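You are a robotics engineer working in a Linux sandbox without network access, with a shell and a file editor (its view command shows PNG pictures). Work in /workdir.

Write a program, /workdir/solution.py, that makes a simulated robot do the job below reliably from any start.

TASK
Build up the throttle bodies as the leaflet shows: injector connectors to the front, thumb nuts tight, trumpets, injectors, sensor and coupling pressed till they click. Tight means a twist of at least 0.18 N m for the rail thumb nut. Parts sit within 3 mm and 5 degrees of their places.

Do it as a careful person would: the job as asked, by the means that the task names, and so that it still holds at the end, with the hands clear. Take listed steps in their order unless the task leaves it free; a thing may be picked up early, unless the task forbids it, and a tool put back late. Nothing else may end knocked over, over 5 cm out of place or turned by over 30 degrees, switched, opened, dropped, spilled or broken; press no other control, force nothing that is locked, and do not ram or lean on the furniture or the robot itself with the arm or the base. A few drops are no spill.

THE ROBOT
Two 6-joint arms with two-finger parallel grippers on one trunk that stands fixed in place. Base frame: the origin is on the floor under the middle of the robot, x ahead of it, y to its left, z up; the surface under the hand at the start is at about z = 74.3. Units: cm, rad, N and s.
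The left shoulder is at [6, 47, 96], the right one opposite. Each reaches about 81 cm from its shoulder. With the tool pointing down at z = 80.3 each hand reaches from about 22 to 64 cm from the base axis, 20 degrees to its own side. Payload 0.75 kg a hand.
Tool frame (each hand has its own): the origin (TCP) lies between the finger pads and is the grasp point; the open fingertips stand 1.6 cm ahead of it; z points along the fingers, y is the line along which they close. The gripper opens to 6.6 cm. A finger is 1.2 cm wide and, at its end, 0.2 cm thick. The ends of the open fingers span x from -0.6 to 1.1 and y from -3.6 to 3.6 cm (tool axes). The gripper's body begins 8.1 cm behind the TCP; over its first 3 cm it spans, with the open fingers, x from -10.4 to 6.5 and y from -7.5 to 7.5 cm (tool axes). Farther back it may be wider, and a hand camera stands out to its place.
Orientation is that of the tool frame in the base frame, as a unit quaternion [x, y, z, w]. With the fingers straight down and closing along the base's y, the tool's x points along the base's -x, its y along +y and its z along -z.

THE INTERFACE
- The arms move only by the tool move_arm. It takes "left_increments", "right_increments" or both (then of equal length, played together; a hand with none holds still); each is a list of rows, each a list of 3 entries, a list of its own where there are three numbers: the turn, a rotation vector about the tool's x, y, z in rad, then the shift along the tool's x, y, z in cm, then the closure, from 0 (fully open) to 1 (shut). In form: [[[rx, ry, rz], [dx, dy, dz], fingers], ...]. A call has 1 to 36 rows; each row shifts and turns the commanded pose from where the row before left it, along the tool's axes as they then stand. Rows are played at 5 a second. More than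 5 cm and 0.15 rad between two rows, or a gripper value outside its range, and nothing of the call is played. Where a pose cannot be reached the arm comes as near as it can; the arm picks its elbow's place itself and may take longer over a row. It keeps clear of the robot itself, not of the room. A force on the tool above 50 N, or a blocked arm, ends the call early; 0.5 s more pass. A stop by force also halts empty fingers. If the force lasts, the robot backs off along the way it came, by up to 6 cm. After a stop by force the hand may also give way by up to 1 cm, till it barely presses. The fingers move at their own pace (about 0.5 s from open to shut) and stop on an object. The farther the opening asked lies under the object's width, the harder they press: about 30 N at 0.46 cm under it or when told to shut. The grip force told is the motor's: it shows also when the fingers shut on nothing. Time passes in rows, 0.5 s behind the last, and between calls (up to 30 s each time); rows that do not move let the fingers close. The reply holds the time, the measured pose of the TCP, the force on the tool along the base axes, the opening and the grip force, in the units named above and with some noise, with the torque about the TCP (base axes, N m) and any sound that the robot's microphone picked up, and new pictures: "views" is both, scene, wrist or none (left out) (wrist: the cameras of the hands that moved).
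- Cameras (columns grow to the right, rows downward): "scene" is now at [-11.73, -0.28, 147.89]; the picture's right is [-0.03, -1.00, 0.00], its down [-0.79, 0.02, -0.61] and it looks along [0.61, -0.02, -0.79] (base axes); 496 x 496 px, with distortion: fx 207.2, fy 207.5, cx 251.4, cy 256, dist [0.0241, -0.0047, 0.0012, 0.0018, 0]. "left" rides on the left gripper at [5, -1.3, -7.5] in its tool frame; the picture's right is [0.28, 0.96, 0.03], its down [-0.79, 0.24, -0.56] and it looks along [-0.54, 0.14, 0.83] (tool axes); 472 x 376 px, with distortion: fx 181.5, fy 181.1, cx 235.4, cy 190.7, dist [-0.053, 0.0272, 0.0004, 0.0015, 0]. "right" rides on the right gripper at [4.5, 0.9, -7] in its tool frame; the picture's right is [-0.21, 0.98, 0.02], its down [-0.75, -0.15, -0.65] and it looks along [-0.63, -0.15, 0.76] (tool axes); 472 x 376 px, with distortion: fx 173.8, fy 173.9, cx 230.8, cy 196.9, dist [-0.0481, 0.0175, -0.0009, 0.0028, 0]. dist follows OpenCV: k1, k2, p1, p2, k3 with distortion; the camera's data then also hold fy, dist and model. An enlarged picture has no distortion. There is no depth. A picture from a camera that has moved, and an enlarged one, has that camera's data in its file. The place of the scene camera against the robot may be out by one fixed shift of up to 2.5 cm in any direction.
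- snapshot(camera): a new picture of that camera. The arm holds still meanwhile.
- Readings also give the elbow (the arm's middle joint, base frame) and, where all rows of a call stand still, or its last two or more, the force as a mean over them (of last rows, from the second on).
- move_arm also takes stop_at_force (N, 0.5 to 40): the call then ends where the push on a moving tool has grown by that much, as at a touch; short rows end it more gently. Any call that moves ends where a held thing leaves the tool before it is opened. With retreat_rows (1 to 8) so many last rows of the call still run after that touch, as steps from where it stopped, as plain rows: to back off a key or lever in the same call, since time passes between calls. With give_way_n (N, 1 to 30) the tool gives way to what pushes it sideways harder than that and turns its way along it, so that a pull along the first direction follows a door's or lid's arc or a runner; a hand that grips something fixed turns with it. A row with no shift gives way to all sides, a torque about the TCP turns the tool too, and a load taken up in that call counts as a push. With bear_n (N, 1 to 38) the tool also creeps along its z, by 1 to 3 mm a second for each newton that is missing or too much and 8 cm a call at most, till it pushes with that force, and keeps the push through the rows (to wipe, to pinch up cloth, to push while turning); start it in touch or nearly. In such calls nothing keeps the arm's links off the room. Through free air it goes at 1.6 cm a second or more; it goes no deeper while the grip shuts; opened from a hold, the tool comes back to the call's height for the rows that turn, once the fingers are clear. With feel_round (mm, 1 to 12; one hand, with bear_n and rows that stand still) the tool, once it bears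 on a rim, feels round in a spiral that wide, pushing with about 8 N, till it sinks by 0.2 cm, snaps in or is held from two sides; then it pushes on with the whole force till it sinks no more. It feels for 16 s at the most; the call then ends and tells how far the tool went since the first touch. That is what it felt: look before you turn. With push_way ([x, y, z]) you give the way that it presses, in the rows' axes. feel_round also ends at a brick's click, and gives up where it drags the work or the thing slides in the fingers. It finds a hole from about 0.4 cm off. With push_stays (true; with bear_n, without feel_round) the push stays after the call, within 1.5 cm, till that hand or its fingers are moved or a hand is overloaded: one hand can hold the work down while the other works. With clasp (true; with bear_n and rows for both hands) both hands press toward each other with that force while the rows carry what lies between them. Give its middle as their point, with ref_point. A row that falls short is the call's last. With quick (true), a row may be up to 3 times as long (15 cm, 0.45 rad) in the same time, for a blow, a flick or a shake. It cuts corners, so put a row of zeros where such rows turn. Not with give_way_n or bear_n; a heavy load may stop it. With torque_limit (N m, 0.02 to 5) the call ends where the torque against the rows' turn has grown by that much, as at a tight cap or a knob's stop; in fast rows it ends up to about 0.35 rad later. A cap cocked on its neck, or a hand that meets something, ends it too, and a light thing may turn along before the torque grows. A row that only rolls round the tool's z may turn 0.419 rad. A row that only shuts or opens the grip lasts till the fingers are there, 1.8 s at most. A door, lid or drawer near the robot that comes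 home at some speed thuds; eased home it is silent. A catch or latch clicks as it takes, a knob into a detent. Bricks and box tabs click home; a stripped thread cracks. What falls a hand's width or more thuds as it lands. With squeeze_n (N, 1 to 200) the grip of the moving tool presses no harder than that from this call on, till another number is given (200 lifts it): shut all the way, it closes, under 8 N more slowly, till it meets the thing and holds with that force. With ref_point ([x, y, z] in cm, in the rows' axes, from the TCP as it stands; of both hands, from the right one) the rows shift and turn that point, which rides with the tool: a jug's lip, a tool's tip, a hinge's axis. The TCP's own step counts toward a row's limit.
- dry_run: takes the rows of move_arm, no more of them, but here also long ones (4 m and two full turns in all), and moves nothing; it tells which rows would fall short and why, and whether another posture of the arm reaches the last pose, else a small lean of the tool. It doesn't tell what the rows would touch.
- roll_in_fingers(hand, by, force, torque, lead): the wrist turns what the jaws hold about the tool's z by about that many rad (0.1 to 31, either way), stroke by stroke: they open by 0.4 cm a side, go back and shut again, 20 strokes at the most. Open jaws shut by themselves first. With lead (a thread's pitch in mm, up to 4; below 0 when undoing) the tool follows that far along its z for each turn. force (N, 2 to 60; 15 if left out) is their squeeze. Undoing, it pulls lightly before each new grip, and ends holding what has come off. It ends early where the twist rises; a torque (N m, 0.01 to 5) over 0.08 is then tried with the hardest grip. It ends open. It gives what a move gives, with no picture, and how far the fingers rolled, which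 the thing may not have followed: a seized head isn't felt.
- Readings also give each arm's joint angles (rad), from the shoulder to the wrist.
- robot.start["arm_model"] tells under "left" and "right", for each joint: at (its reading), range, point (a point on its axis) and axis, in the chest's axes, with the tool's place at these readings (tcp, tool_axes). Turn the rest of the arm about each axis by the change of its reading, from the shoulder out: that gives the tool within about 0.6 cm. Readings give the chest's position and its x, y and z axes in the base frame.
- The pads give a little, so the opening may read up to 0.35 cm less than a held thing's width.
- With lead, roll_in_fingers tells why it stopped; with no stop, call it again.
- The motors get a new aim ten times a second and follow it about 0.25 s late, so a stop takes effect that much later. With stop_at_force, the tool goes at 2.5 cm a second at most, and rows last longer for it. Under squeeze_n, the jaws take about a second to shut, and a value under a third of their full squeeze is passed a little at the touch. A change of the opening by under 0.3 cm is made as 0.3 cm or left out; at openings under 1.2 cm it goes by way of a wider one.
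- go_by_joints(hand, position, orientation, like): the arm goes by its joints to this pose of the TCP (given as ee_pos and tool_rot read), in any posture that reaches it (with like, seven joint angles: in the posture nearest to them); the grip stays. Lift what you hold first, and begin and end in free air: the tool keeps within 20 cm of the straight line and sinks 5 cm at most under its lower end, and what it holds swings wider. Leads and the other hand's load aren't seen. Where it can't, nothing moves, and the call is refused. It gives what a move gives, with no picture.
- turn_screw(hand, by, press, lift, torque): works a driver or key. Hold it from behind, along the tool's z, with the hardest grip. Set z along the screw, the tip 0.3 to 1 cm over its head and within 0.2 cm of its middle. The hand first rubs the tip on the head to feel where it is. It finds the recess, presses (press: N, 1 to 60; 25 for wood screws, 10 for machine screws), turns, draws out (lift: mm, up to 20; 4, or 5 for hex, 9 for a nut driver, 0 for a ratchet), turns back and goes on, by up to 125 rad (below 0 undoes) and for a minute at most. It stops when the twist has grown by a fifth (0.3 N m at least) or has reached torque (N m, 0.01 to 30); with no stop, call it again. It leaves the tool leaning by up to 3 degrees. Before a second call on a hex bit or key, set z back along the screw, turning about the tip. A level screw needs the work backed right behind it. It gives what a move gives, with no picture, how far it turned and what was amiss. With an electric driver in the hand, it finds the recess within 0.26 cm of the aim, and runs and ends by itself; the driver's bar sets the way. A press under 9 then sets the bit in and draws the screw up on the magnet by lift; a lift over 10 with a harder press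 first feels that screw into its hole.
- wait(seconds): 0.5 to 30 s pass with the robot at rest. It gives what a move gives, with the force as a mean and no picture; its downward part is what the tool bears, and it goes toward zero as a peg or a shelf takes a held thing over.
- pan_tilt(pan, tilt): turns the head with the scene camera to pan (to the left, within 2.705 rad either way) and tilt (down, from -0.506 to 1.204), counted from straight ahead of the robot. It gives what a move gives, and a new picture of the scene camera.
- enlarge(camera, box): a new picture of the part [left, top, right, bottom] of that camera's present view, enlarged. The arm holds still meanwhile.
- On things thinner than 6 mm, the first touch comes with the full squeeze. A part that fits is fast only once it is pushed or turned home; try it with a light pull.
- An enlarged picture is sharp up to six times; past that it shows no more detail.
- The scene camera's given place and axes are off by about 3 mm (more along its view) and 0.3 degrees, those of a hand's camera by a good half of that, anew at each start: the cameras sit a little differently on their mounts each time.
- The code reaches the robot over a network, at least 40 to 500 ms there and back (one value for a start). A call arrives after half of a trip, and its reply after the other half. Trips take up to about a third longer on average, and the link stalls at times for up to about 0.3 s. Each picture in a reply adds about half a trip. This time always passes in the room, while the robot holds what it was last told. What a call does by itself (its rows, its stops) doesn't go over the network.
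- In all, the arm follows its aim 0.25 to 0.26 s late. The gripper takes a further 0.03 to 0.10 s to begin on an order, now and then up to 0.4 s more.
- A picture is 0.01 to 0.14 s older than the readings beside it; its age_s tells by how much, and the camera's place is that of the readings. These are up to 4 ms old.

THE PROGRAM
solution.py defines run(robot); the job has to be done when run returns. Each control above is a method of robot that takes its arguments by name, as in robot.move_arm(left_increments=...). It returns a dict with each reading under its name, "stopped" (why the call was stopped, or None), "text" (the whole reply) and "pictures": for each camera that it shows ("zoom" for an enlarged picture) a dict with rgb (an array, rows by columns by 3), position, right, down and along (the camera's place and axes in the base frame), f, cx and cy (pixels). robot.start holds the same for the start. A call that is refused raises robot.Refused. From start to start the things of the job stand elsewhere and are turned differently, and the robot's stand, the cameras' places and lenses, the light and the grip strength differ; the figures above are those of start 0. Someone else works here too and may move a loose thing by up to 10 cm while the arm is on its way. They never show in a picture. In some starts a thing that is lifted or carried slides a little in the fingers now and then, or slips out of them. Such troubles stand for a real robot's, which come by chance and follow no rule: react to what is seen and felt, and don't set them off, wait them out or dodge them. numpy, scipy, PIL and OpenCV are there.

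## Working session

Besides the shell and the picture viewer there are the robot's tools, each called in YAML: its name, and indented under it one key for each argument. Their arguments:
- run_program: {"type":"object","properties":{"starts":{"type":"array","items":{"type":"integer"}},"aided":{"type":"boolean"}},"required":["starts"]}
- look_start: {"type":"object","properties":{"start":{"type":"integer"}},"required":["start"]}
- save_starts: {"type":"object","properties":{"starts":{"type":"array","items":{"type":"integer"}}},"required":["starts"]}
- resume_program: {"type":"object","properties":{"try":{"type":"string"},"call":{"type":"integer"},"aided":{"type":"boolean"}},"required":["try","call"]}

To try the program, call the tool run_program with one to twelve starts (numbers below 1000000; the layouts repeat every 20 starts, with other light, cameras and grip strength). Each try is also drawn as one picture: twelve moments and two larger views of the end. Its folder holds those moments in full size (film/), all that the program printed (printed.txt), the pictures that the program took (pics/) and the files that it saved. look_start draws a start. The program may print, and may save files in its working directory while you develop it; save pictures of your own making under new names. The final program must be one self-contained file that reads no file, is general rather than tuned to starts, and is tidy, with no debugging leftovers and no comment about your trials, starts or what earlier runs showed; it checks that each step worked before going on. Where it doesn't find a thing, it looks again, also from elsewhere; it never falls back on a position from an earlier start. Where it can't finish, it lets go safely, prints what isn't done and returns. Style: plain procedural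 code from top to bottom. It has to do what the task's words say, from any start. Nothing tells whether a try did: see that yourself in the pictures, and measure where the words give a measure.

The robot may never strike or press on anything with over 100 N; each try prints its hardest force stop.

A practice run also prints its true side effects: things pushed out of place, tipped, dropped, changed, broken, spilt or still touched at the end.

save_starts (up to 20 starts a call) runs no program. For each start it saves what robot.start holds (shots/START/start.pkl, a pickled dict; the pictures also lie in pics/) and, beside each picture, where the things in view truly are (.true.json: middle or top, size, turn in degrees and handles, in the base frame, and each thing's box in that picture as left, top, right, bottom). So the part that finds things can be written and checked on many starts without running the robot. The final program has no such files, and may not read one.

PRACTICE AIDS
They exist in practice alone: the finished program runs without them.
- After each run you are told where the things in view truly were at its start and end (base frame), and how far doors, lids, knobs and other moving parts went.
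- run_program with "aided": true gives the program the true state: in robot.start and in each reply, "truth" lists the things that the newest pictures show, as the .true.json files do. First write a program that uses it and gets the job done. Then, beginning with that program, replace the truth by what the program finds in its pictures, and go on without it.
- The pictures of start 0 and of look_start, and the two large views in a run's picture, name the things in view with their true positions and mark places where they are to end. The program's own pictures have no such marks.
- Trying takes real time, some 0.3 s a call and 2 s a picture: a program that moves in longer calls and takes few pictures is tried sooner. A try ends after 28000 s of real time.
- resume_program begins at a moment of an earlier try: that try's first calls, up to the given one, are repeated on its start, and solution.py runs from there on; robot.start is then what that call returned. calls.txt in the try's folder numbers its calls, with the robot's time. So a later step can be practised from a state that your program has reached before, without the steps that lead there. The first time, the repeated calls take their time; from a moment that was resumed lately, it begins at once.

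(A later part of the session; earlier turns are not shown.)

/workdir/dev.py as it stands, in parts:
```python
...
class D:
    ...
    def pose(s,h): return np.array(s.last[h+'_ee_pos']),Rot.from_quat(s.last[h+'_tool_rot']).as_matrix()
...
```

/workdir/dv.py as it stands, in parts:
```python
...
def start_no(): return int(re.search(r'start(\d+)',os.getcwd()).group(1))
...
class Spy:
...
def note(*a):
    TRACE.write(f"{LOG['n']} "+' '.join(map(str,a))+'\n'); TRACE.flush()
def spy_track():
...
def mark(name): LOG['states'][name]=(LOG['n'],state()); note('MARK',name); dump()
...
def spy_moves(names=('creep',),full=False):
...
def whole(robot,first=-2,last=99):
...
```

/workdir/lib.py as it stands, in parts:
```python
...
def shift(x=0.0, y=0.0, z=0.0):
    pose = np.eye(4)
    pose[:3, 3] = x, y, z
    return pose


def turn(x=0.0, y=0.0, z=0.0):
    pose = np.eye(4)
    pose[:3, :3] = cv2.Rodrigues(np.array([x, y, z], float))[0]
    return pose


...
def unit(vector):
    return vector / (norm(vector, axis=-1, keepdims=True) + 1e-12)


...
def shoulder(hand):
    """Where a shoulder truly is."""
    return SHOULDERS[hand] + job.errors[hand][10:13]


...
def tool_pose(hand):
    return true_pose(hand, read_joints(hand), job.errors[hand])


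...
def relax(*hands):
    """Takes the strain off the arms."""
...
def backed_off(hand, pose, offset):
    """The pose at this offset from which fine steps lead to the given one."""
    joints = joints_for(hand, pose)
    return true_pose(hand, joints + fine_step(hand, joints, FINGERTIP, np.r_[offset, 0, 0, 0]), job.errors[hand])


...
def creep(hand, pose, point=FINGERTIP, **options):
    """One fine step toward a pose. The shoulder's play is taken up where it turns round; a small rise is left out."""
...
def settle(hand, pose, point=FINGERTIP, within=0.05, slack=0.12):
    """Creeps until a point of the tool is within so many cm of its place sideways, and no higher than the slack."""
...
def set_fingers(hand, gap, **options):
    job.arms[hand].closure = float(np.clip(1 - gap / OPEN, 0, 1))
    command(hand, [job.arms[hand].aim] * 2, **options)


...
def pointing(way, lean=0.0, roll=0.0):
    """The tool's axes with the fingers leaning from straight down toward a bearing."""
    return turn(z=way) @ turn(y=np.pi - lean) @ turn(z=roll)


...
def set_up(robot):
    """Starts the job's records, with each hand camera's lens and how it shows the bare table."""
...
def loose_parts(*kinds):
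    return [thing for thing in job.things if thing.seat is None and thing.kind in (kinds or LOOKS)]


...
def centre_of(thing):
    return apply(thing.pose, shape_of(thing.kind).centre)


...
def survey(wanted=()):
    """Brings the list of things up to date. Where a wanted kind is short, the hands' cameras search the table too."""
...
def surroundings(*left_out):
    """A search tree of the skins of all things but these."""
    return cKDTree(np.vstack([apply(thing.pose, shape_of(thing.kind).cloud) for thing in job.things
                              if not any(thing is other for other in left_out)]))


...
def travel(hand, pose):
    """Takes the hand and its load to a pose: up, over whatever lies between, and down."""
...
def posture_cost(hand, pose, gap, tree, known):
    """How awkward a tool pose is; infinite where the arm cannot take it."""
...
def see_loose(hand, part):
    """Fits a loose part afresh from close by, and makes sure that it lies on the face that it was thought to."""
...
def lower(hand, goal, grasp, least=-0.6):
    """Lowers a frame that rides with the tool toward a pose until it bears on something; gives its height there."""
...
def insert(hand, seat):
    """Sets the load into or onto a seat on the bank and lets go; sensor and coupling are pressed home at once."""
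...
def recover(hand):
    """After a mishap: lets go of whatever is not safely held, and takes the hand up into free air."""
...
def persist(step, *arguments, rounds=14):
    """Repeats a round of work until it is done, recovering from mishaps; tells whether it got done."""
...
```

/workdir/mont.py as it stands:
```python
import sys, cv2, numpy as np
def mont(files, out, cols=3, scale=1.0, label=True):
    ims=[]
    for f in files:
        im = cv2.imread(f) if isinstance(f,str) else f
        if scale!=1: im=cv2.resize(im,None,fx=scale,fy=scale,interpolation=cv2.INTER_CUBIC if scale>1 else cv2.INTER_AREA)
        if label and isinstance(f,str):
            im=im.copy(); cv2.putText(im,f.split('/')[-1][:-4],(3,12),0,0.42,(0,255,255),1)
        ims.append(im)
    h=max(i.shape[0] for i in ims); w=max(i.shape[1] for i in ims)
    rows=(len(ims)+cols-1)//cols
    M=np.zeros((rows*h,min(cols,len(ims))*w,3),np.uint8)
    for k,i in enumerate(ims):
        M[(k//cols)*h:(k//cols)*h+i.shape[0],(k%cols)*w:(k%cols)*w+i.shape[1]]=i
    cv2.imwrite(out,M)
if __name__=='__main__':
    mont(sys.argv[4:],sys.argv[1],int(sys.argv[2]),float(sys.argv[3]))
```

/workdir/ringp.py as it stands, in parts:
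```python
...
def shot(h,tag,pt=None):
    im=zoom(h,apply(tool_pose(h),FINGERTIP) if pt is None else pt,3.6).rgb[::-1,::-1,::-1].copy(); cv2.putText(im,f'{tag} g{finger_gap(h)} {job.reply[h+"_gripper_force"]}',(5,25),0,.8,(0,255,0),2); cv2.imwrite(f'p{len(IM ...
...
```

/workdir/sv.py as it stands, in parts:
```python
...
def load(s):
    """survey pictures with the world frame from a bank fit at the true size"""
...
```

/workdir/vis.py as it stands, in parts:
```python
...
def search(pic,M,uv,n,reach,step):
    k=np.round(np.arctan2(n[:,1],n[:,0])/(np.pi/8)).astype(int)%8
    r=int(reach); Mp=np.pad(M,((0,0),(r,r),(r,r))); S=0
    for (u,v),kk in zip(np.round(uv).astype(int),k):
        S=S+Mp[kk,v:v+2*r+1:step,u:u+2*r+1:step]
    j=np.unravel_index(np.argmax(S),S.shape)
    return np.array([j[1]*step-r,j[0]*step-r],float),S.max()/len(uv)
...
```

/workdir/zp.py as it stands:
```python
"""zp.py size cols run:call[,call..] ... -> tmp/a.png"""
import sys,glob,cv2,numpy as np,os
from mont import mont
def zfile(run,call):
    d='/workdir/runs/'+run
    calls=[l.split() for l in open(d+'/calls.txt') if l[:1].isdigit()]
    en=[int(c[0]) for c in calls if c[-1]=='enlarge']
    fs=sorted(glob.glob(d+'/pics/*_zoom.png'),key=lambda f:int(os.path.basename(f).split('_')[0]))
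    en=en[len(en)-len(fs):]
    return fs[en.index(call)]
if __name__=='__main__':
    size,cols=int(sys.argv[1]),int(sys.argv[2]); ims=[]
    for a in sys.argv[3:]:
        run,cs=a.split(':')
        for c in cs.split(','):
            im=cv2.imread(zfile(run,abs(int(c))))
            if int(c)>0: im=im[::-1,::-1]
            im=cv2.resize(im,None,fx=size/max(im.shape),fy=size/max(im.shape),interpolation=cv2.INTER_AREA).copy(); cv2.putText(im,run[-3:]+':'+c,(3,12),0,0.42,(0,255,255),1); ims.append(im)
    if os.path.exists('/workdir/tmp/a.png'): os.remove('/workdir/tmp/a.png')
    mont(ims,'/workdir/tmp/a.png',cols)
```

View /workdir/tmp/a.png

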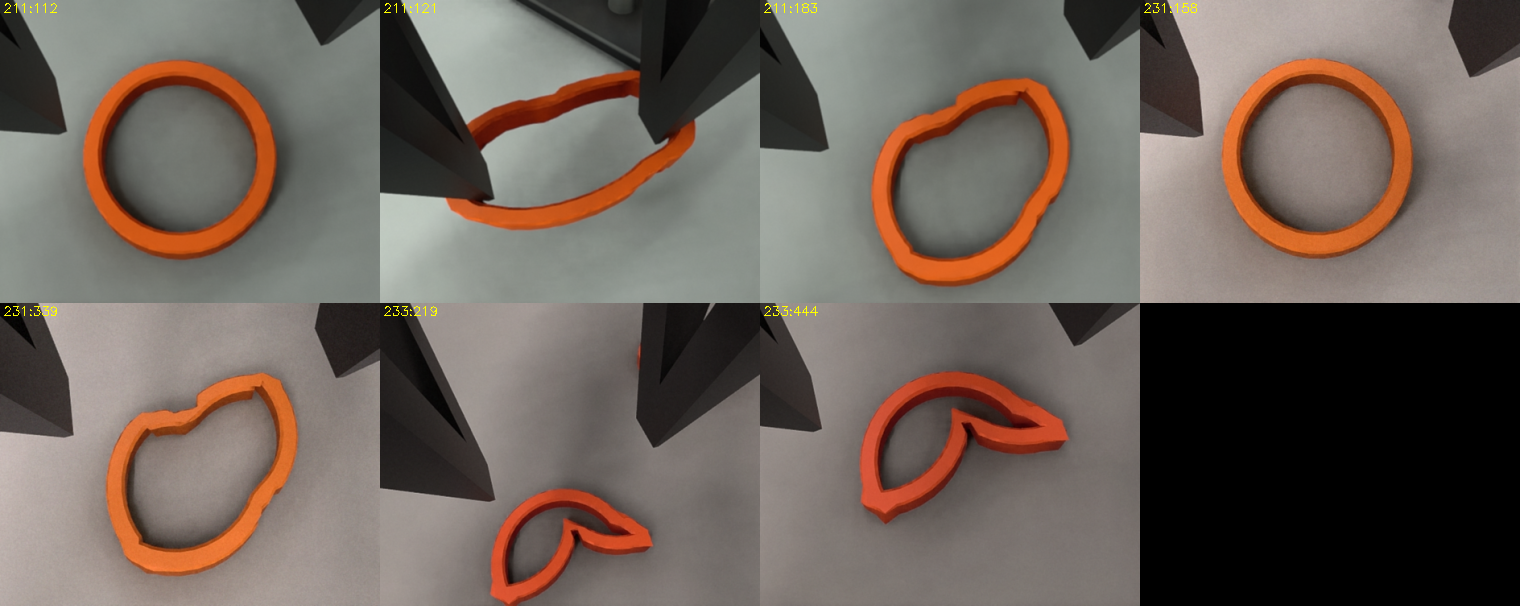

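```bash
cd /workdir; cat rl.py; grep -h "'ring': Record" old/*/g_plan.py; cat > t46.py <<'E'
import glob,re,pickle,sys,numpy as np
sys.path.insert(0,'/workdir')
import lib
out=[]
for d in sorted(glob.glob('runs/039_*')+glob.glob('runs/04[23]_*')):
    L=open(d+'/trace.txt').read().splitlines(); s=pickle.load(open(d+'/log.pkl','rb'))['states']['-2'][1]['scale']
    for i,l in enumerate(L):
        if re.search(r'pick>creep . ring',l):
            n=int(l.split()[0]); g=float(re.search(r'gap([\d.]+)',l).group(1)); t=re.search(r'tilt\[(.*?)\]',L[i-1]).group(1); z=re.search(r'p\[(.*?)\]',L[i-1]).group(1).split()[2]
            lean=np.hypot(*map(float,t.split()))
            nxt=[x for x in L[i:i+8] if 'PRINT' in x]
            print(d[5:],n+1,'s%.3f'%s,'gap',g,'over%.2f'%(g-(6.375*s-1.73)),'lean%.0f'%lean,'z',z,'aside' if 'set_aside' in l else '',nxt[0][:60] if nxt else '')
E
python3 t46.py
```

```text
import sys,re,glob,numpy as np
for d in sorted(sum((glob.glob('/workdir/runs/%s*/trace.txt'%a) for a in sys.argv[1:]),[])):
    L=open(d).read().split('\n'); out=[]
    for i,l in enumerate(L):
        if re.search(r'(pick>creep|tow>glide) . ring',l) and 'set_fingers' in L[i-1]:
            t=np.radians([float(x) for x in re.search(r'tilt\[(.*?)\]',L[i-1]).group(1).split()]); out.append('%s:%d'%(l.split()[0],np.degrees(np.arcsin(min(1,np.linalg.norm(np.sin(t)))))))
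        if 'PRINT' in l and 'ring' in l: out.append('!')
        if 'sweep_ring>glide' in l: out.append('S')
        if 'push_ring>glide' in l: out.append('P')
    if out: print(d.split('/')[3],' '.join(out)[:150])
    'ring': Record(grips=(0.5,), bite=0.25, width=0.47, opening=1.8, entry=0),
    'ring': Record(grip=0.4, bite=0.25, width=0.2, opening=1.8, entry=0, entered=2.2),
    'ring': Record(grip=0.4, bite=0.25, width=0.2, opening=1.8, entry=0, entered=2.2),
    'ring': Record(grip=0.4, bite=0.25, width=4.6, opening=0.9, entry=0, entered=0),
039_start200 125 s0.988 gap 4.46 over-0.11 lean1 z -0.07 aside 
039_start200 147 s0.988 gap 4.48 over-0.09 lean0 z -0.07 aside 
039_start200 770 s0.988 gap 4.54 over-0.03 lean8 z 0.22  
039_start200 817 s0.988 gap 4.56 over-0.01 lean15 z 0.03  
039_start200 895 s0.988 gap 4.48 over-0.09 lean16 z 0.19  
039_start202 126 s0.960 gap 4.4 over0.01 lean1 z 0.05 aside 
039_start204 114 s0.944 gap 4.28 over-0.01 lean0 z 0.04 aside 
039_start206 146 s0.922 gap 4.19 over0.04 lean1 z -0.29 aside 
039_start207 168 s0.953 gap 4.35 over0.00 lean1 z 0.04 aside 
039_start207 828 s0.953 gap 4.4 over0.05 lean17 z 0.18  
039_start207 885 s0.953 gap 4.33 over-0.02 lean6 z 0.22  
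039_start207 940 s0.953 gap 4.35 over0.00 lean7 z 0.22  
039_start211 144 s0.920 gap 4.19 over0.05 lean0 z -0.08 aside 
039_start211 809 s0.920 gap 4.24 over0.10 lean17 z 0.49  
039_start211 859 s0.920 gap 4.24 over0.10 lean7 z -0.01  
039_start211 933 s0.920 gap 4.18 over0.04 lean33 z 0.18  936 PRINT Trying again: the ring is not in the fingers as it
039_start213 144 s0.926 gap 4.27 over0.10 lean1 z -0.13 aside 
039_start217 930 s0.975 gap 4.48 over-0.01 lean17 z 0.21  
039_start217 980 s0.975 gap 4.41 over-0.08 lean48 z 0.23  984 PRINT Trying again: the ring is not in the fingers as it
039_start217 1038 s0.975 gap 4.44 over-0.05 lean23 z 0.01  
042_start221 175 s0.958 gap 4.37 over-0.01 lean2 z 0.12 aside 
042_start221 678 s0.958 gap 4.4 over0.02 lean1 z -0.03 aside 
042_start221 699 s0.958 gap 4.4 over0.02 lean0 z -0.05 aside 
042_start221 720 s0.958 gap 4.4 over0.02 lean1 z -0.03 aside 
042_start221 741 s0.958 gap 4.4 over0.02 lean2 z 0. aside 
042_start221 763 s0.958 gap 4.35 over-0.03 lean0 z -0.05 aside 
042_start221 781 s0.958 gap 4.32 over-0.06 lean0 z -0.05 aside 
042_start221 802 s0.958 gap 4.4 over0.02 lean1 z -0.01 aside 
042_start221 822 s0.958 gap 4.4 over0.02 lean1 z -0.07 aside 
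042_start221 842 s0.958 gap 4.4 over0.02 lean1 z -0. aside 
042_start221 860 s0.958 gap 4.37 over-0.01 lean1 z -0.05 aside 
042_start221 878 s0.958 gap 4.35 over-0.03 lean1 z -0.04 aside 
042_start221 898 s0.958 gap 4.35 over-0.03 lean0 z -0.05 aside 
042_start221 918 s0.958 gap 4.37 over-0.01 lean1 z -0.04 aside 
042_start221 938 s0.958 gap 4.35 over-0.03 lean1 z -0.04 aside 
042_start222 147 s0.976 gap 4.48 over-0.01 lean0 z 0.04 aside 
042_start222 649 s0.976 gap 4.44 over-0.05 lean1 z 0.16 aside 
042_start222 670 s0.976 gap 4.44 over-0.05 lean2 z 0.04 aside 
042_start222 690 s0.976 gap 4.48 over-0.01 lean1 z 0.05 aside 
042_start222 710 s0.976 gap 4.44 over-0.05 lean1 z 0.04 aside 
042_start222 730 s0.976 gap 4.48 over-0.01 lean1 z 0.04 aside 
042_start222 749 s0.976 gap 4.48 over-0.01 lean0 z 0.04 aside 
042_start222 771 s0.976 gap 4.44 over-0.05 lean1 z 0.04 aside 
042_start222 791 s0.976 gap 4.44 over-0.05 lean1 z 0.06 aside 
042_start222 811 s0.976 gap 4.44 over-0.05 lean1 z 0.06 aside 
042_start222 830 s0.976 gap 4.48 over-0.01 lean0 z 0.06 aside 
042_start222 850 s0.976 gap 4.4 over-0.09 lean1 z 0.03 aside 
042_start222 870 s0.976 gap 4.48 over-0.01 lean1 z 0.03 aside 
042_start222 888 s0.976 gap 4.44 over-0.05 lean1 z 0.04 aside 
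042_start222 909 s0.976 gap 4.4 over-0.09 lean1 z 0.06 aside 
042_start224 115 s0.954 gap 4.37 over0.02 lean0 z -0.13 aside 
042_start224 643 s0.954 gap 4.38 over0.03 lean15 z 0.23  
042_start224 673 s0.954 gap 4.37 over0.02 lean6 z 0.28  
042_start224 719 s0.954 gap 4.35 over-0.00 lean16 z 0.17  
042_start226 172 s0.921 gap 4.2 over0.06 lean0 z -0.42 aside 
042_start231 148 s0.926 gap 4.26 over0.08 lean1 z -0.08 aside 
042_start231 642 s0.926 gap 4.29 over0.11 lean16 z 0.18  Traceback (most recent call last):
  File "/workdir/t46.py", line 9, in <module>
    n=int(l.split()[0]); g=float(re.search(r'gap([\d.]+)',l).group(1)); t=re.search(r'tilt\[(.*?)\]',L[i-1]).group(1); z=re.search(r'p\[(.*?)\]',L[i-1]).group(1).split()[2]
                                                                          ^^^^^^^^^^^^^^^^^^^^^^^^^^^^^^^^^^^^^^^^
AttributeError: 'NoneType' object has no attribute 'group'
```

```bash
cd /workdir; sed -i "s/if re.search(r'pick>creep . ring',l):/if re.search(r'pick>creep . ring',l) and 'tilt' in L[i-1] and 'gap' in l:/" t46.py; python3 t46.py | tail -n +55; rm -f tmp/a.png; python3 zp.py 300 6 039_start200:125,770 039_start202:126 039_start204:114 039_start206:146 039_start207:168 039_start211:144,809,859 039_start213:144 042_start221:175,938 042_start222:909 042_start224:115 042_start226:172 042_start231:148,642
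```

```text
042_start226 172 s0.921 gap 4.2 over0.06 lean0 z -0.42 aside 
042_start231 148 s0.926 gap 4.26 over0.08 lean1 z -0.08 aside 
042_start231 642 s0.926 gap 4.29 over0.11 lean16 z 0.18  
042_start233 141 s0.920 gap 4.17 over0.03 lean0 z -0.35 aside 
042_start233 771 s0.920 gap 4.21 over0.07 lean16 z 0.3  
042_start236 585 s0.957 gap 4.4 over0.03 lean14 z 0.27  
042_start236 635 s0.957 gap 4.37 over-0.00 lean7 z 0.3  
042_start236 726 s0.957 gap 4.4 over0.03 lean14 z 0.12  
042_start237 656 s0.971 gap 4.46 over-0.00 lean0 z -0.03 aside 
042_start237 677 s0.971 gap 4.46 over-0.00 lean0 z -0.07 aside 
042_start237 696 s0.971 gap 4.39 over-0.07 lean1 z -0.05 aside 
042_start237 719 s0.971 gap 4.46 over-0.00 lean1 z -0.06 aside 
042_start237 739 s0.971 gap 4.43 over-0.03 lean2 z -0.08 aside 
042_start237 764 s0.971 gap 4.43 over-0.03 lean1 z -0.07 aside 
042_start237 786 s0.971 gap 4.46 over-0.00 lean0 z -0.07 aside 
042_start237 806 s0.971 gap 4.46 over-0.00 lean2 z -0.06 aside 
042_start237 829 s0.971 gap 4.46 over-0.00 lean1 z -0.05 aside 
042_start237 850 s0.971 gap 4.39 over-0.07 lean2 z -0.08 aside 
042_start237 872 s0.971 gap 4.46 over-0.00 lean0 z -0.05 aside 
042_start237 895 s0.971 gap 4.43 over-0.03 lean1 z -0.04 aside 
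042_start237 916 s0.971 gap 4.46 over-0.00 lean1 z -0.05 aside 
042_start237 937 s0.971 gap 4.43 over-0.03 lean2 z -0.05 aside 
043_start115 105 s0.940 gap 4.27 over0.00 lean1 z 0.51 aside 
043_start115 177 s0.940 gap 4.3 over0.03 lean0 z 0.68  
043_start115 240 s0.940 gap 4.25 over-0.02 lean3 z 0.55  
043_start115 283 s0.940 gap 4.34 over0.07 lean2 z 0.3  
043_start211 121 s0.924 gap 4.27 over0.11 lean1 z -0.04 aside 
043_start211 209 s0.924 gap 4.27 over0.11 lean8 z 0.19  
043_start212 97 s0.945 gap 4.37 over0.07 lean9 z 0.02 aside 97 PRINT Trying again: there is no free place for the ring
043_start212 180 s0.945 gap 4.32 over0.02 lean2 z 0.62  
043_start212 224 s0.945 gap 4.34 over0.04 lean0 z -0.26  
043_start212 295 s0.945 gap 4.36 over0.06 lean16 z -0.02  
043_start217 163 s0.976 gap 4.48 over-0.01 lean1 z 0.03  
043_start217 327 s0.976 gap 4.48 over-0.01 lean1 z -0.12  
043_start217 527 s0.976 gap 4.44 over-0.05 lean8 z -0.04  
043_start231 168 s0.926 gap 4.26 over0.09 lean0 z -0.11 aside 
043_start231 363 s0.926 gap 4.29 over0.12 lean6 z 0.13  
043_start233 120 s0.918 gap 4.17 over0.04 lean0 z -0.37 aside 
043_start233 143 s0.918 gap 4.25 over0.12 lean0 z -0.4 aside 
043_start233 219 s0.918 gap 4.21 over0.08 lean0 z 0.17  219 PRINT Trying again: the ring is not in the fingers as it
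043_start233 244 s0.918 gap 4.21 over0.08 lean1 z -0.26  
043_start233 480 s0.918 gap 4.21 over0.08 lean0 z 0.1  
```

View /workdir/tmp/a.png

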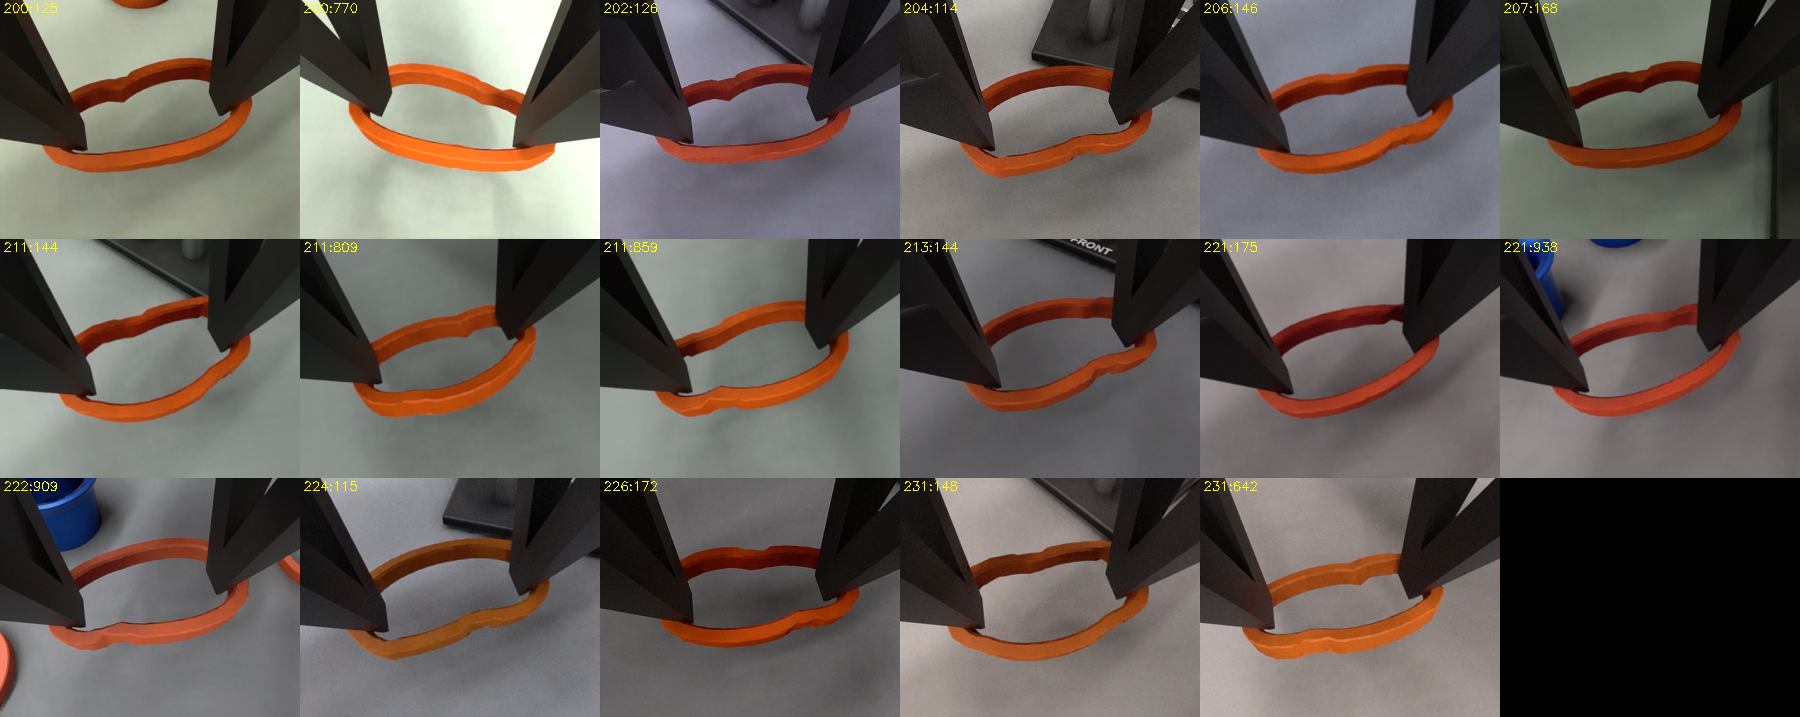

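```bash
cd /workdir; cp solution.py old/probe043.py; cat > solution.py <<'E'
import sys; sys.path.insert(0,'/workdir')
from ringp import *
def t3(h,r,lean,d):
    arm=job.arms[h]; P=shift(*r.pose[:3,3]); tree=surroundings(r); L=[]
    for q in range(0,360,15):
        g=turn(z=q*DEG)@shift(0,0,.15+.5*np.sin(lean*DEG))@pointing(0,lean*DEG)@shift(*-FINGERTIP)
        L.append((posture_cost(h,P@g,4,tree,{}),g))
    L.sort(key=lambda x:x[0]); c,g=L[0]
    if c==np.inf: return
    note('TRIAL',d,lean)
    try:
        arm.closure=1-4.5/OPEN; back=unit(UP-(P@g)[:3,2])
        lib.travel(h,backed_off(h,P@g,5*back)); lib.see_loose(h,r); P=shift(*r.pose[:3,3]); r.pose=P; arm.closure=1-.9/OPEN
        lib.settle(h,shift(*3*back)@P@g,within=.3,slack=.6); lib.settle(h,shift(*back)@P@g,within=.2,slack=.3); lib.settle(h,P@g,within=.15)
        lib.lower(h,P,g); lib.relax(h); T0=tool_pose(h)
        lib.set_fingers(h,6.375*job.scale-1.73-d)
        lib.creep(h,shift(z=4)@tool_pose(h)); T=tool_pose(h); shot(h,f'{start_no()} d{d} l{lean}')
        lib.travel(h,shift(32,-8,job.table+16)@pointing(1.0)); lib.travel(h,T); shot(h,'back')
        lib.settle(h,shift(z=.6)@T0,within=.3,slack=.3); lib.set_fingers(h,.9)
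        lib.creep(h,shift(z=4)@tool_pose(h)); shot(h,'after',P[:3,3])
    except Trouble as e: note('PRINT',e); lib.recover(h); lib.survey(); return False
def run(robot):
    whole(robot,-2,-2) if 0 else None
    spy_track(); spy_moves(); robot=Spy(robot); lib.set_up(robot); lib.persist(lib.prepare,rounds=3); mark('-2'); lib.survey()
    for d,lean in ((.8,0),(.6,0),(.6,16),(.4,0),(.4,16),(.8,16),(1.0,0)):
        r=min(loose_parts('ring'),key=lambda r:abs(norm((centre_of(r)-shoulder('right'))[:2])-45))
        t3('right',r,lean,d)
E
```

```text
(no output)
```

run_program:
  starts: [211,233,200,217,206,207]

```text
start 211: the program ran to its end; ended at 319 s after 165 calls; force stops 0; side effects: none; picture: runs/044_start211/film.png
truly, at the start (base frame, cm): trumpet seal ring middle [40.4, -21.1, 73.6]; trumpet seal ring middle [64.4, -48.4, 73.6]; trumpet seal ring middle [70.4, -25.7, 73.6]; fuel rail middle [38.5, 16.6, 74.8], turned -73.0 degrees; short intake trumpet middle [45.1, -54.7, 75.2], turned 51.0 degrees; green injector middle [58.9, 26.0, 76.4], turned -90.0 degrees; long intake trumpet middle [61.1, -29.0, 76.2], turned -48.0 degrees; green injector middle [58.8, 21.6, 76.4], turned -90.0 degrees; short intake trumpet middle [54.8, -43.0, 75.2], turned 100.0 degrees; green injector middle [58.8, 17.2, 76.4], turned -90.0 degrees; air pressure sensor middle [59.4, 30.5, 75.8], turned -90.0 degrees; fuel coupling middle [44.2, 15.3, 74.9], turned 95.0 degrees; rail thumb nut middle [53.9, 23.4, 74.0], turned 108.0 degrees; rail thumb nut middle [50.5, 29.2, 74.0], turned 52.0 degrees; throttle body bank middle [52.1, -6.3, 78.1], turned -91.0 degrees
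truly, at the end (base frame, cm): trumpet seal ring middle [40.3, -21.6, 73.6]; trumpet seal ring middle [63.6, -47.9, 73.6]; trumpet seal ring middle [70.4, -25.7, 73.6]; fuel rail middle [38.5, 16.6, 74.8], turned -73.0 degrees; short intake trumpet middle [45.1, -54.7, 75.2], turned 51.0 degrees; green injector middle [58.9, 26.0, 76.4], turned -90.0 degrees; long intake trumpet middle [61.1, -29.0, 76.2], turned -48.0 degrees; green injector middle [58.8, 21.6, 76.4], turned -90.0 degrees; short intake trumpet middle [54.8, -43.0, 75.2], turned 100.0 degrees; green injector middle [58.8, 17.2, 76.4], turned -90.0 degrees; air pressure sensor middle [59.4, 30.5, 75.8], turned -90.0 degrees; fuel coupling middle [44.2, 15.3, 74.9], turned 95.0 degrees; rail thumb nut middle [53.9, 23.4, 74.0], turned 108.0 degrees; rail thumb nut middle [50.5, 29.2, 74.0], turned 52.0 degrees

start 233: the program ran to its end; ended at 292 s after 196 calls; force stops 0; side effects: none; picture: runs/044_start233/film.png
truly, at the start (base frame, cm): trumpet seal ring middle [28.7, -21.1, 73.8]; trumpet seal ring middle [34.3, -13.5, 73.8]; trumpet seal ring middle [40.2, -62.4, 73.8]; fuel rail middle [65.2, -9.4, 74.9], turned 45.0 degrees; short intake trumpet middle [61.0, -55.6, 75.3], turned 97.0 degrees; green injector middle [59.1, 17.8, 76.5], turned -97.0 degrees; long intake trumpet middle [53.9, -38.8, 76.3], turned 78.0 degrees; green injector middle [58.5, 13.4, 76.5], turned -97.0 degrees; short intake trumpet middle [55.2, -50.0, 75.3], turned 87.0 degrees; green injector middle [58.0, 9.0, 76.5], turned -97.0 degrees; air pressure sensor middle [60.1, 22.1, 76.0], turned -97.0 degrees; fuel coupling middle [32.5, 1.2, 75.0], turned 72.0 degrees; rail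 thumb nut middle [41.7, 14.3, 74.2], turned 160.0 degrees; rail thumb nut middle [50.8, 26.4, 74.2], turned 88.0 degrees; throttle body bank middle [48.8, -12.4, 78.3], turned -100.0 degrees
truly, at the end (base frame, cm): trumpet seal ring middle [28.7, -21.1, 73.8]; trumpet seal ring middle [33.7, -13.7, 73.8]; trumpet seal ring middle [40.2, -62.4, 73.8]; fuel rail middle [65.2, -9.4, 74.9], turned 45.0 degrees; short intake trumpet middle [61.0, -55.6, 75.3], turned 97.0 degrees; green injector middle [59.1, 17.8, 76.5], turned -97.0 degrees; long intake trumpet middle [53.9, -38.8, 76.3], turned 78.0 degrees; green injector middle [58.5, 13.4, 76.5], turned -97.0 degrees; short intake trumpet middle [55.2, -50.0, 75.3], turned 87.0 degrees; green injector middle [58.0, 9.0, 76.5], turned -97.0 degrees; air pressure sensor middle [60.1, 22.1, 76.0], turned -97.0 degrees; fuel coupling middle [32.5, 1.2, 75.0], turned 72.0 degrees; rail thumb nut middle [41.7, 14.3, 74.2], turned 160.0 degrees

start 200: the program ran to its end; ended at 347 s after 238 calls; force stops 0; side effects: none; picture: runs/044_start200/film.png
truly, at the start (base frame, cm): trumpet seal ring middle [40.7, 5.3, 74.6]; trumpet seal ring middle [24.9, -37.9, 74.6]; trumpet seal ring middle [32.3, -4.1, 74.6]; fuel rail middle [56.9, 43.4, 75.9], turned 64.0 degrees; short intake trumpet middle [62.2, -26.8, 76.3], turned -129.0 degrees; green injector middle [63.2, 29.1, 77.5], turned -96.0 degrees; long intake trumpet middle [63.3, -36.7, 77.3], turned 50.0 degrees; green injector middle [62.7, 24.4, 77.5], turned -96.0 degrees; short intake trumpet middle [51.6, -32.9, 76.3], turned 64.0 degrees; green injector middle [62.2, 19.7, 77.5], turned -96.0 degrees; air pressure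 sensor middle [64.2, 33.8, 76.9], turned -96.0 degrees; fuel coupling middle [42.2, 16.5, 76.0], turned 89.0 degrees; rail thumb nut middle [54.9, 24.4, 75.0], turned 119.0 degrees; rail thumb nut middle [45.1, 25.2, 75.0], turned 102.0 degrees; throttle body bank middle [53.4, -1.1, 79.4], turned -125.0 degrees
truly, at the end (base frame, cm): trumpet seal ring middle [40.7, 5.3, 74.6]; trumpet seal ring middle [24.9, -37.9, 74.6]; trumpet seal ring middle [29.5, -6.0, 74.6]; fuel rail middle [56.9, 43.4, 75.9], turned 64.0 degrees; short intake trumpet middle [62.2, -26.8, 76.3], turned -129.0 degrees; green injector middle [63.2, 29.1, 77.5], turned -96.0 degrees; long intake trumpet middle [63.3, -36.7, 77.3], turned 50.0 degrees; green injector middle [62.7, 24.4, 77.5], turned -96.0 degrees; green injector middle [62.2, 19.7, 77.5], turned -96.0 degrees; air pressure sensor middle [64.2, 33.8, 76.9], turned -96.0 degrees; fuel coupling middle [42.2, 16.5, 76.0], turned 89.0 degrees; rail thumb nut middle [54.9, 24.4, 75.0], turned 119.0 degrees; rail thumb nut middle [45.1, 25.2, 75.0], turned 102.0 degrees; throttle body bank middle [53.4, -1.1, 79.4], turned -125.0 degrees

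start 217: the program ran to its end; ended at 398 s after 218 calls; force stops 0; side effects: none; picture: runs/044_start217/film.png
truly, at the start (base frame, cm): trumpet seal ring middle [40.7, -26.9, 74.4]; trumpet seal ring middle [66.3, -11.2, 74.4]; trumpet seal ring middle [67.1, -21.3, 74.4]; fuel rail middle [52.1, 30.8, 75.7], turned 100.0 degrees; short intake trumpet middle [69.4, -46.8, 76.1], turned -37.0 degrees; green injector middle [58.0, 29.5, 77.3], turned -85.0 degrees; long intake trumpet middle [58.6, -22.7, 77.1], turned -49.0 degrees; green injector middle [58.4, 24.8, 77.3], turned -85.0 degrees; short intake trumpet middle [59.4, -34.6, 76.1], turned 111.0 degrees; green injector middle [58.8, 20.2, 77.3], turned -85.0 degrees; air pressure sensor middle [58.2, 34.2, 76.7], turned -85.0 degrees; fuel coupling middle [38.9, 10.0, 75.8], turned 79.0 degrees; rail thumb nut middle [35.6, 22.7, 74.8], turned 74.0 degrees; rail thumb nut middle [47.7, 21.0, 74.8], turned 82.0 degrees
truly, at the end (base frame, cm): trumpet seal ring middle [39.8, -28.9, 74.4]; trumpet seal ring middle [66.3, -11.2, 74.4]; trumpet seal ring middle [67.1, -21.3, 74.4]; fuel rail middle [52.1, 30.8, 75.7], turned 100.0 degrees; short intake trumpet middle [69.4, -46.8, 76.1], turned -37.0 degrees; green injector middle [58.0, 29.5, 77.3], turned -85.0 degrees; long intake trumpet middle [58.6, -22.7, 77.1], turned -49.0 degrees; green injector middle [58.4, 24.8, 77.3], turned -85.0 degrees; short intake trumpet middle [59.4, -34.6, 76.1], turned 111.0 degrees; green injector middle [58.8, 20.2, 77.3], turned -85.0 degrees; air pressure sensor middle [58.2, 34.2, 76.7], turned -85.0 degrees; fuel coupling middle [38.9, 10.0, 75.8], turned 79.0 degrees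; rail thumb nut middle [35.6, 22.7, 74.8], turned 74.0 degrees; rail thumb nut middle [47.7, 21.0, 74.8], turned 82.0 degrees; throttle body bank middle [54.2, -4.5, 79.2], turned -116.0 degrees

start 206: the program ran to its end; ended at 394 s after 209 calls; force stops 0; side effects: none; picture: runs/044_start206/film.png
truly, at the start (base frame, cm): trumpet seal ring middle [31.0, -11.4, 75.3]; trumpet seal ring middle [54.8, -44.9, 75.3]; trumpet seal ring middle [57.2, -34.7, 75.3]; fuel rail middle [52.5, 9.9, 76.5], turned -83.0 degrees; short intake trumpet middle [52.7, -65.6, 76.8], turned 135.0 degrees; green injector middle [58.9, 10.6, 78.0], turned -96.0 degrees; long intake trumpet middle [45.2, -44.8, 77.8], turned 78.0 degrees; green injector middle [58.4, 6.2, 78.0], turned -96.0 degrees; short intake trumpet middle [52.7, -56.3, 76.8], turned 89.0 degrees; green injector middle [57.9, 1.8, 78.0], turned -96.0 degrees; air pressure sensor middle [59.9, 15.0, 77.5], turned -96.0 degrees; fuel coupling middle [32.2, -4.7, 75.8], turned -91.0 degrees; rail thumb nut middle [47.1, 9.4, 75.7], turned 78.0 degrees; rail thumb nut middle [43.7, 18.8, 75.7], turned 79.0 degrees; throttle body bank middle [48.2, -20.5, 79.8], turned -96.0 degrees
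truly, at the end (base frame, cm): trumpet seal ring middle [30.6, -11.8, 75.3]; trumpet seal ring middle [54.7, -45.0, 75.3]; trumpet seal ring middle [56.5, -34.2, 75.3]; fuel rail middle [52.5, 9.9, 76.5], turned -83.0 degrees; short intake trumpet middle [52.7, -65.6, 76.8], turned 135.0 degrees; green injector middle [58.9, 10.6, 78.0], turned -96.0 degrees; long intake trumpet middle [45.2, -44.8, 77.8], turned 78.0 degrees; green injector middle [58.4, 6.2, 78.0], turned -96.0 degrees; short intake trumpet middle [52.7, -56.3, 76.8], turned 89.0 degrees; green injector middle [57.9, 1.8, 78.0], turned -96.0 degrees; air pressure sensor middle [59.9, 15.0, 77.5], turned -96.0 degrees; fuel coupling middle [32.2, -4.7, 75.8], turned -91.0 degrees; rail thumb nut middle [47.1, 9.4, 75.7], turned 78.0 degrees; rail thumb nut middle [43.7, 18.8, 75.7], turned 79.0 degrees; throttle body bank middle [48.2, -20.5, 79.8], turned -96.0 degrees; throttle body leaflet middle [81.8, -12.2, 88.0], turned -96.0 degrees

start 207: the program ran to its end; ended at 354 s after 216 calls; force stops 0; side effects: none; picture: runs/044_start207/film.png
truly, at the start (base frame, cm): trumpet seal ring middle [35.6, -10.6, 74.4]; trumpet seal ring middle [63.6, -43.7, 74.4]; trumpet seal ring middle [27.8, -26.7, 74.4]; fuel rail middle [33.6, 14.2, 75.6], turned 86.0 degrees; short intake trumpet middle [41.0, -62.5, 76.0], turned -38.0 degrees; green injector middle [57.3, 18.4, 77.2], turned -91.0 degrees; long intake trumpet middle [50.8, -45.6, 77.0], turned 66.0 degrees; green injector middle [57.3, 13.8, 77.2], turned -91.0 degrees; short intake trumpet middle [58.9, -33.7, 76.0], turned 135.0 degrees; green injector middle [57.2, 9.2, 77.2], turned -91.0 degrees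; air pressure sensor middle [57.9, 22.9, 76.7], turned -91.0 degrees; fuel coupling middle [50.9, 8.4, 75.7], turned 117.0 degrees; rail thumb nut middle [41.5, 11.6, 74.8], turned -161.0 degrees; rail thumb nut middle [47.5, 18.5, 74.8], turned 113.0 degrees; throttle body bank middle [50.0, -12.7, 79.0], turned -139.0 degrees
truly, at the end (base frame, cm): trumpet seal ring middle [30.1, -9.3, 74.4]; trumpet seal ring middle [63.6, -43.7, 74.4]; trumpet seal ring middle [27.8, -26.7, 74.4]; fuel rail middle [33.6, 14.2, 75.6], turned 86.0 degrees; short intake trumpet middle [41.0, -62.5, 76.0], turned -38.0 degrees; green injector middle [57.3, 18.4, 77.2], turned -91.0 degrees; long intake trumpet middle [50.8, -45.6, 77.0], turned 66.0 degrees; green injector middle [57.3, 13.8, 77.2], turned -91.0 degrees; short intake trumpet middle [58.9, -33.7, 76.0], turned 135.0 degrees; green injector middle [57.2, 9.2, 77.2], turned -91.0 degrees; air pressure sensor middle [57.9, 22.9, 76.7], turned -91.0 degrees; fuel coupling middle [50.9, 8.4, 75.7], turned 117.0 degrees; rail thumb nut middle [41.5, 11.6, 74.8], turned -161.0 degrees; rail thumb nut middle [47.5, 18.5, 74.8], turned 113.0 degrees; throttle body bank middle [50.0, -12.7, 79.0], turned -139.0 degrees
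```

```bash
cd /workdir; cat pm.py; grep -h PRINT runs/044_*/trace.txt | head; rm -f tmp/a.png; python3 - <<'E'
import glob,cv2
from mont import mont
ims=[]
for s in (211,233,206):
    fs=sorted(glob.glob(f'runs/044_start{s}/p??.jpg'))
    ims+=[cv2.resize(cv2.imread(f),None,fx=.44,fy=.44,interpolation=cv2.INTER_AREA) for f in fs]
mont(ims,'tmp/a.png',9)
ims=[]
for s in (200,217,207):
    fs=sorted(glob.glob(f'runs/044_start{s}/p??.jpg'))
    ims+=[cv2.resize(cv2.imread(f),None,fx=.44,fy=.44,interpolation=cv2.INTER_AREA) for f in fs]
mont(ims,'tmp/b.png',9)
E
```

```text
import cv2,glob,sys,os,numpy as np
n=int(sys.argv[1]); L=[]
for r in sys.argv[2:]:
    L+=[cv2.resize(cv2.imread(f),(1700//max(n,6),1355//max(n,6)),interpolation=cv2.INTER_AREA) for f in sorted(glob.glob(f'runs/{r}/p??.jpg'))]
    L+=[L[0]*0]*(-len(L)%n)
cv2.imwrite('tmp/a.png',np.vstack([np.hstack(L[i:i+n]) for i in range(0,len(L),n)]))
106 PRINT the ring is not where it was
139 PRINT the ring is not where it was
143 PRINT the ring is not where it was
106 PRINT the ring is not where it was
155 PRINT the ring is not where it was
131 PRINT the ring is not where it was
145 PRINT the ring is not where it was
158 PRINT the ring is not where it was
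171 PRINT the ring is not where it was
185 PRINT the ring is not where it was
```

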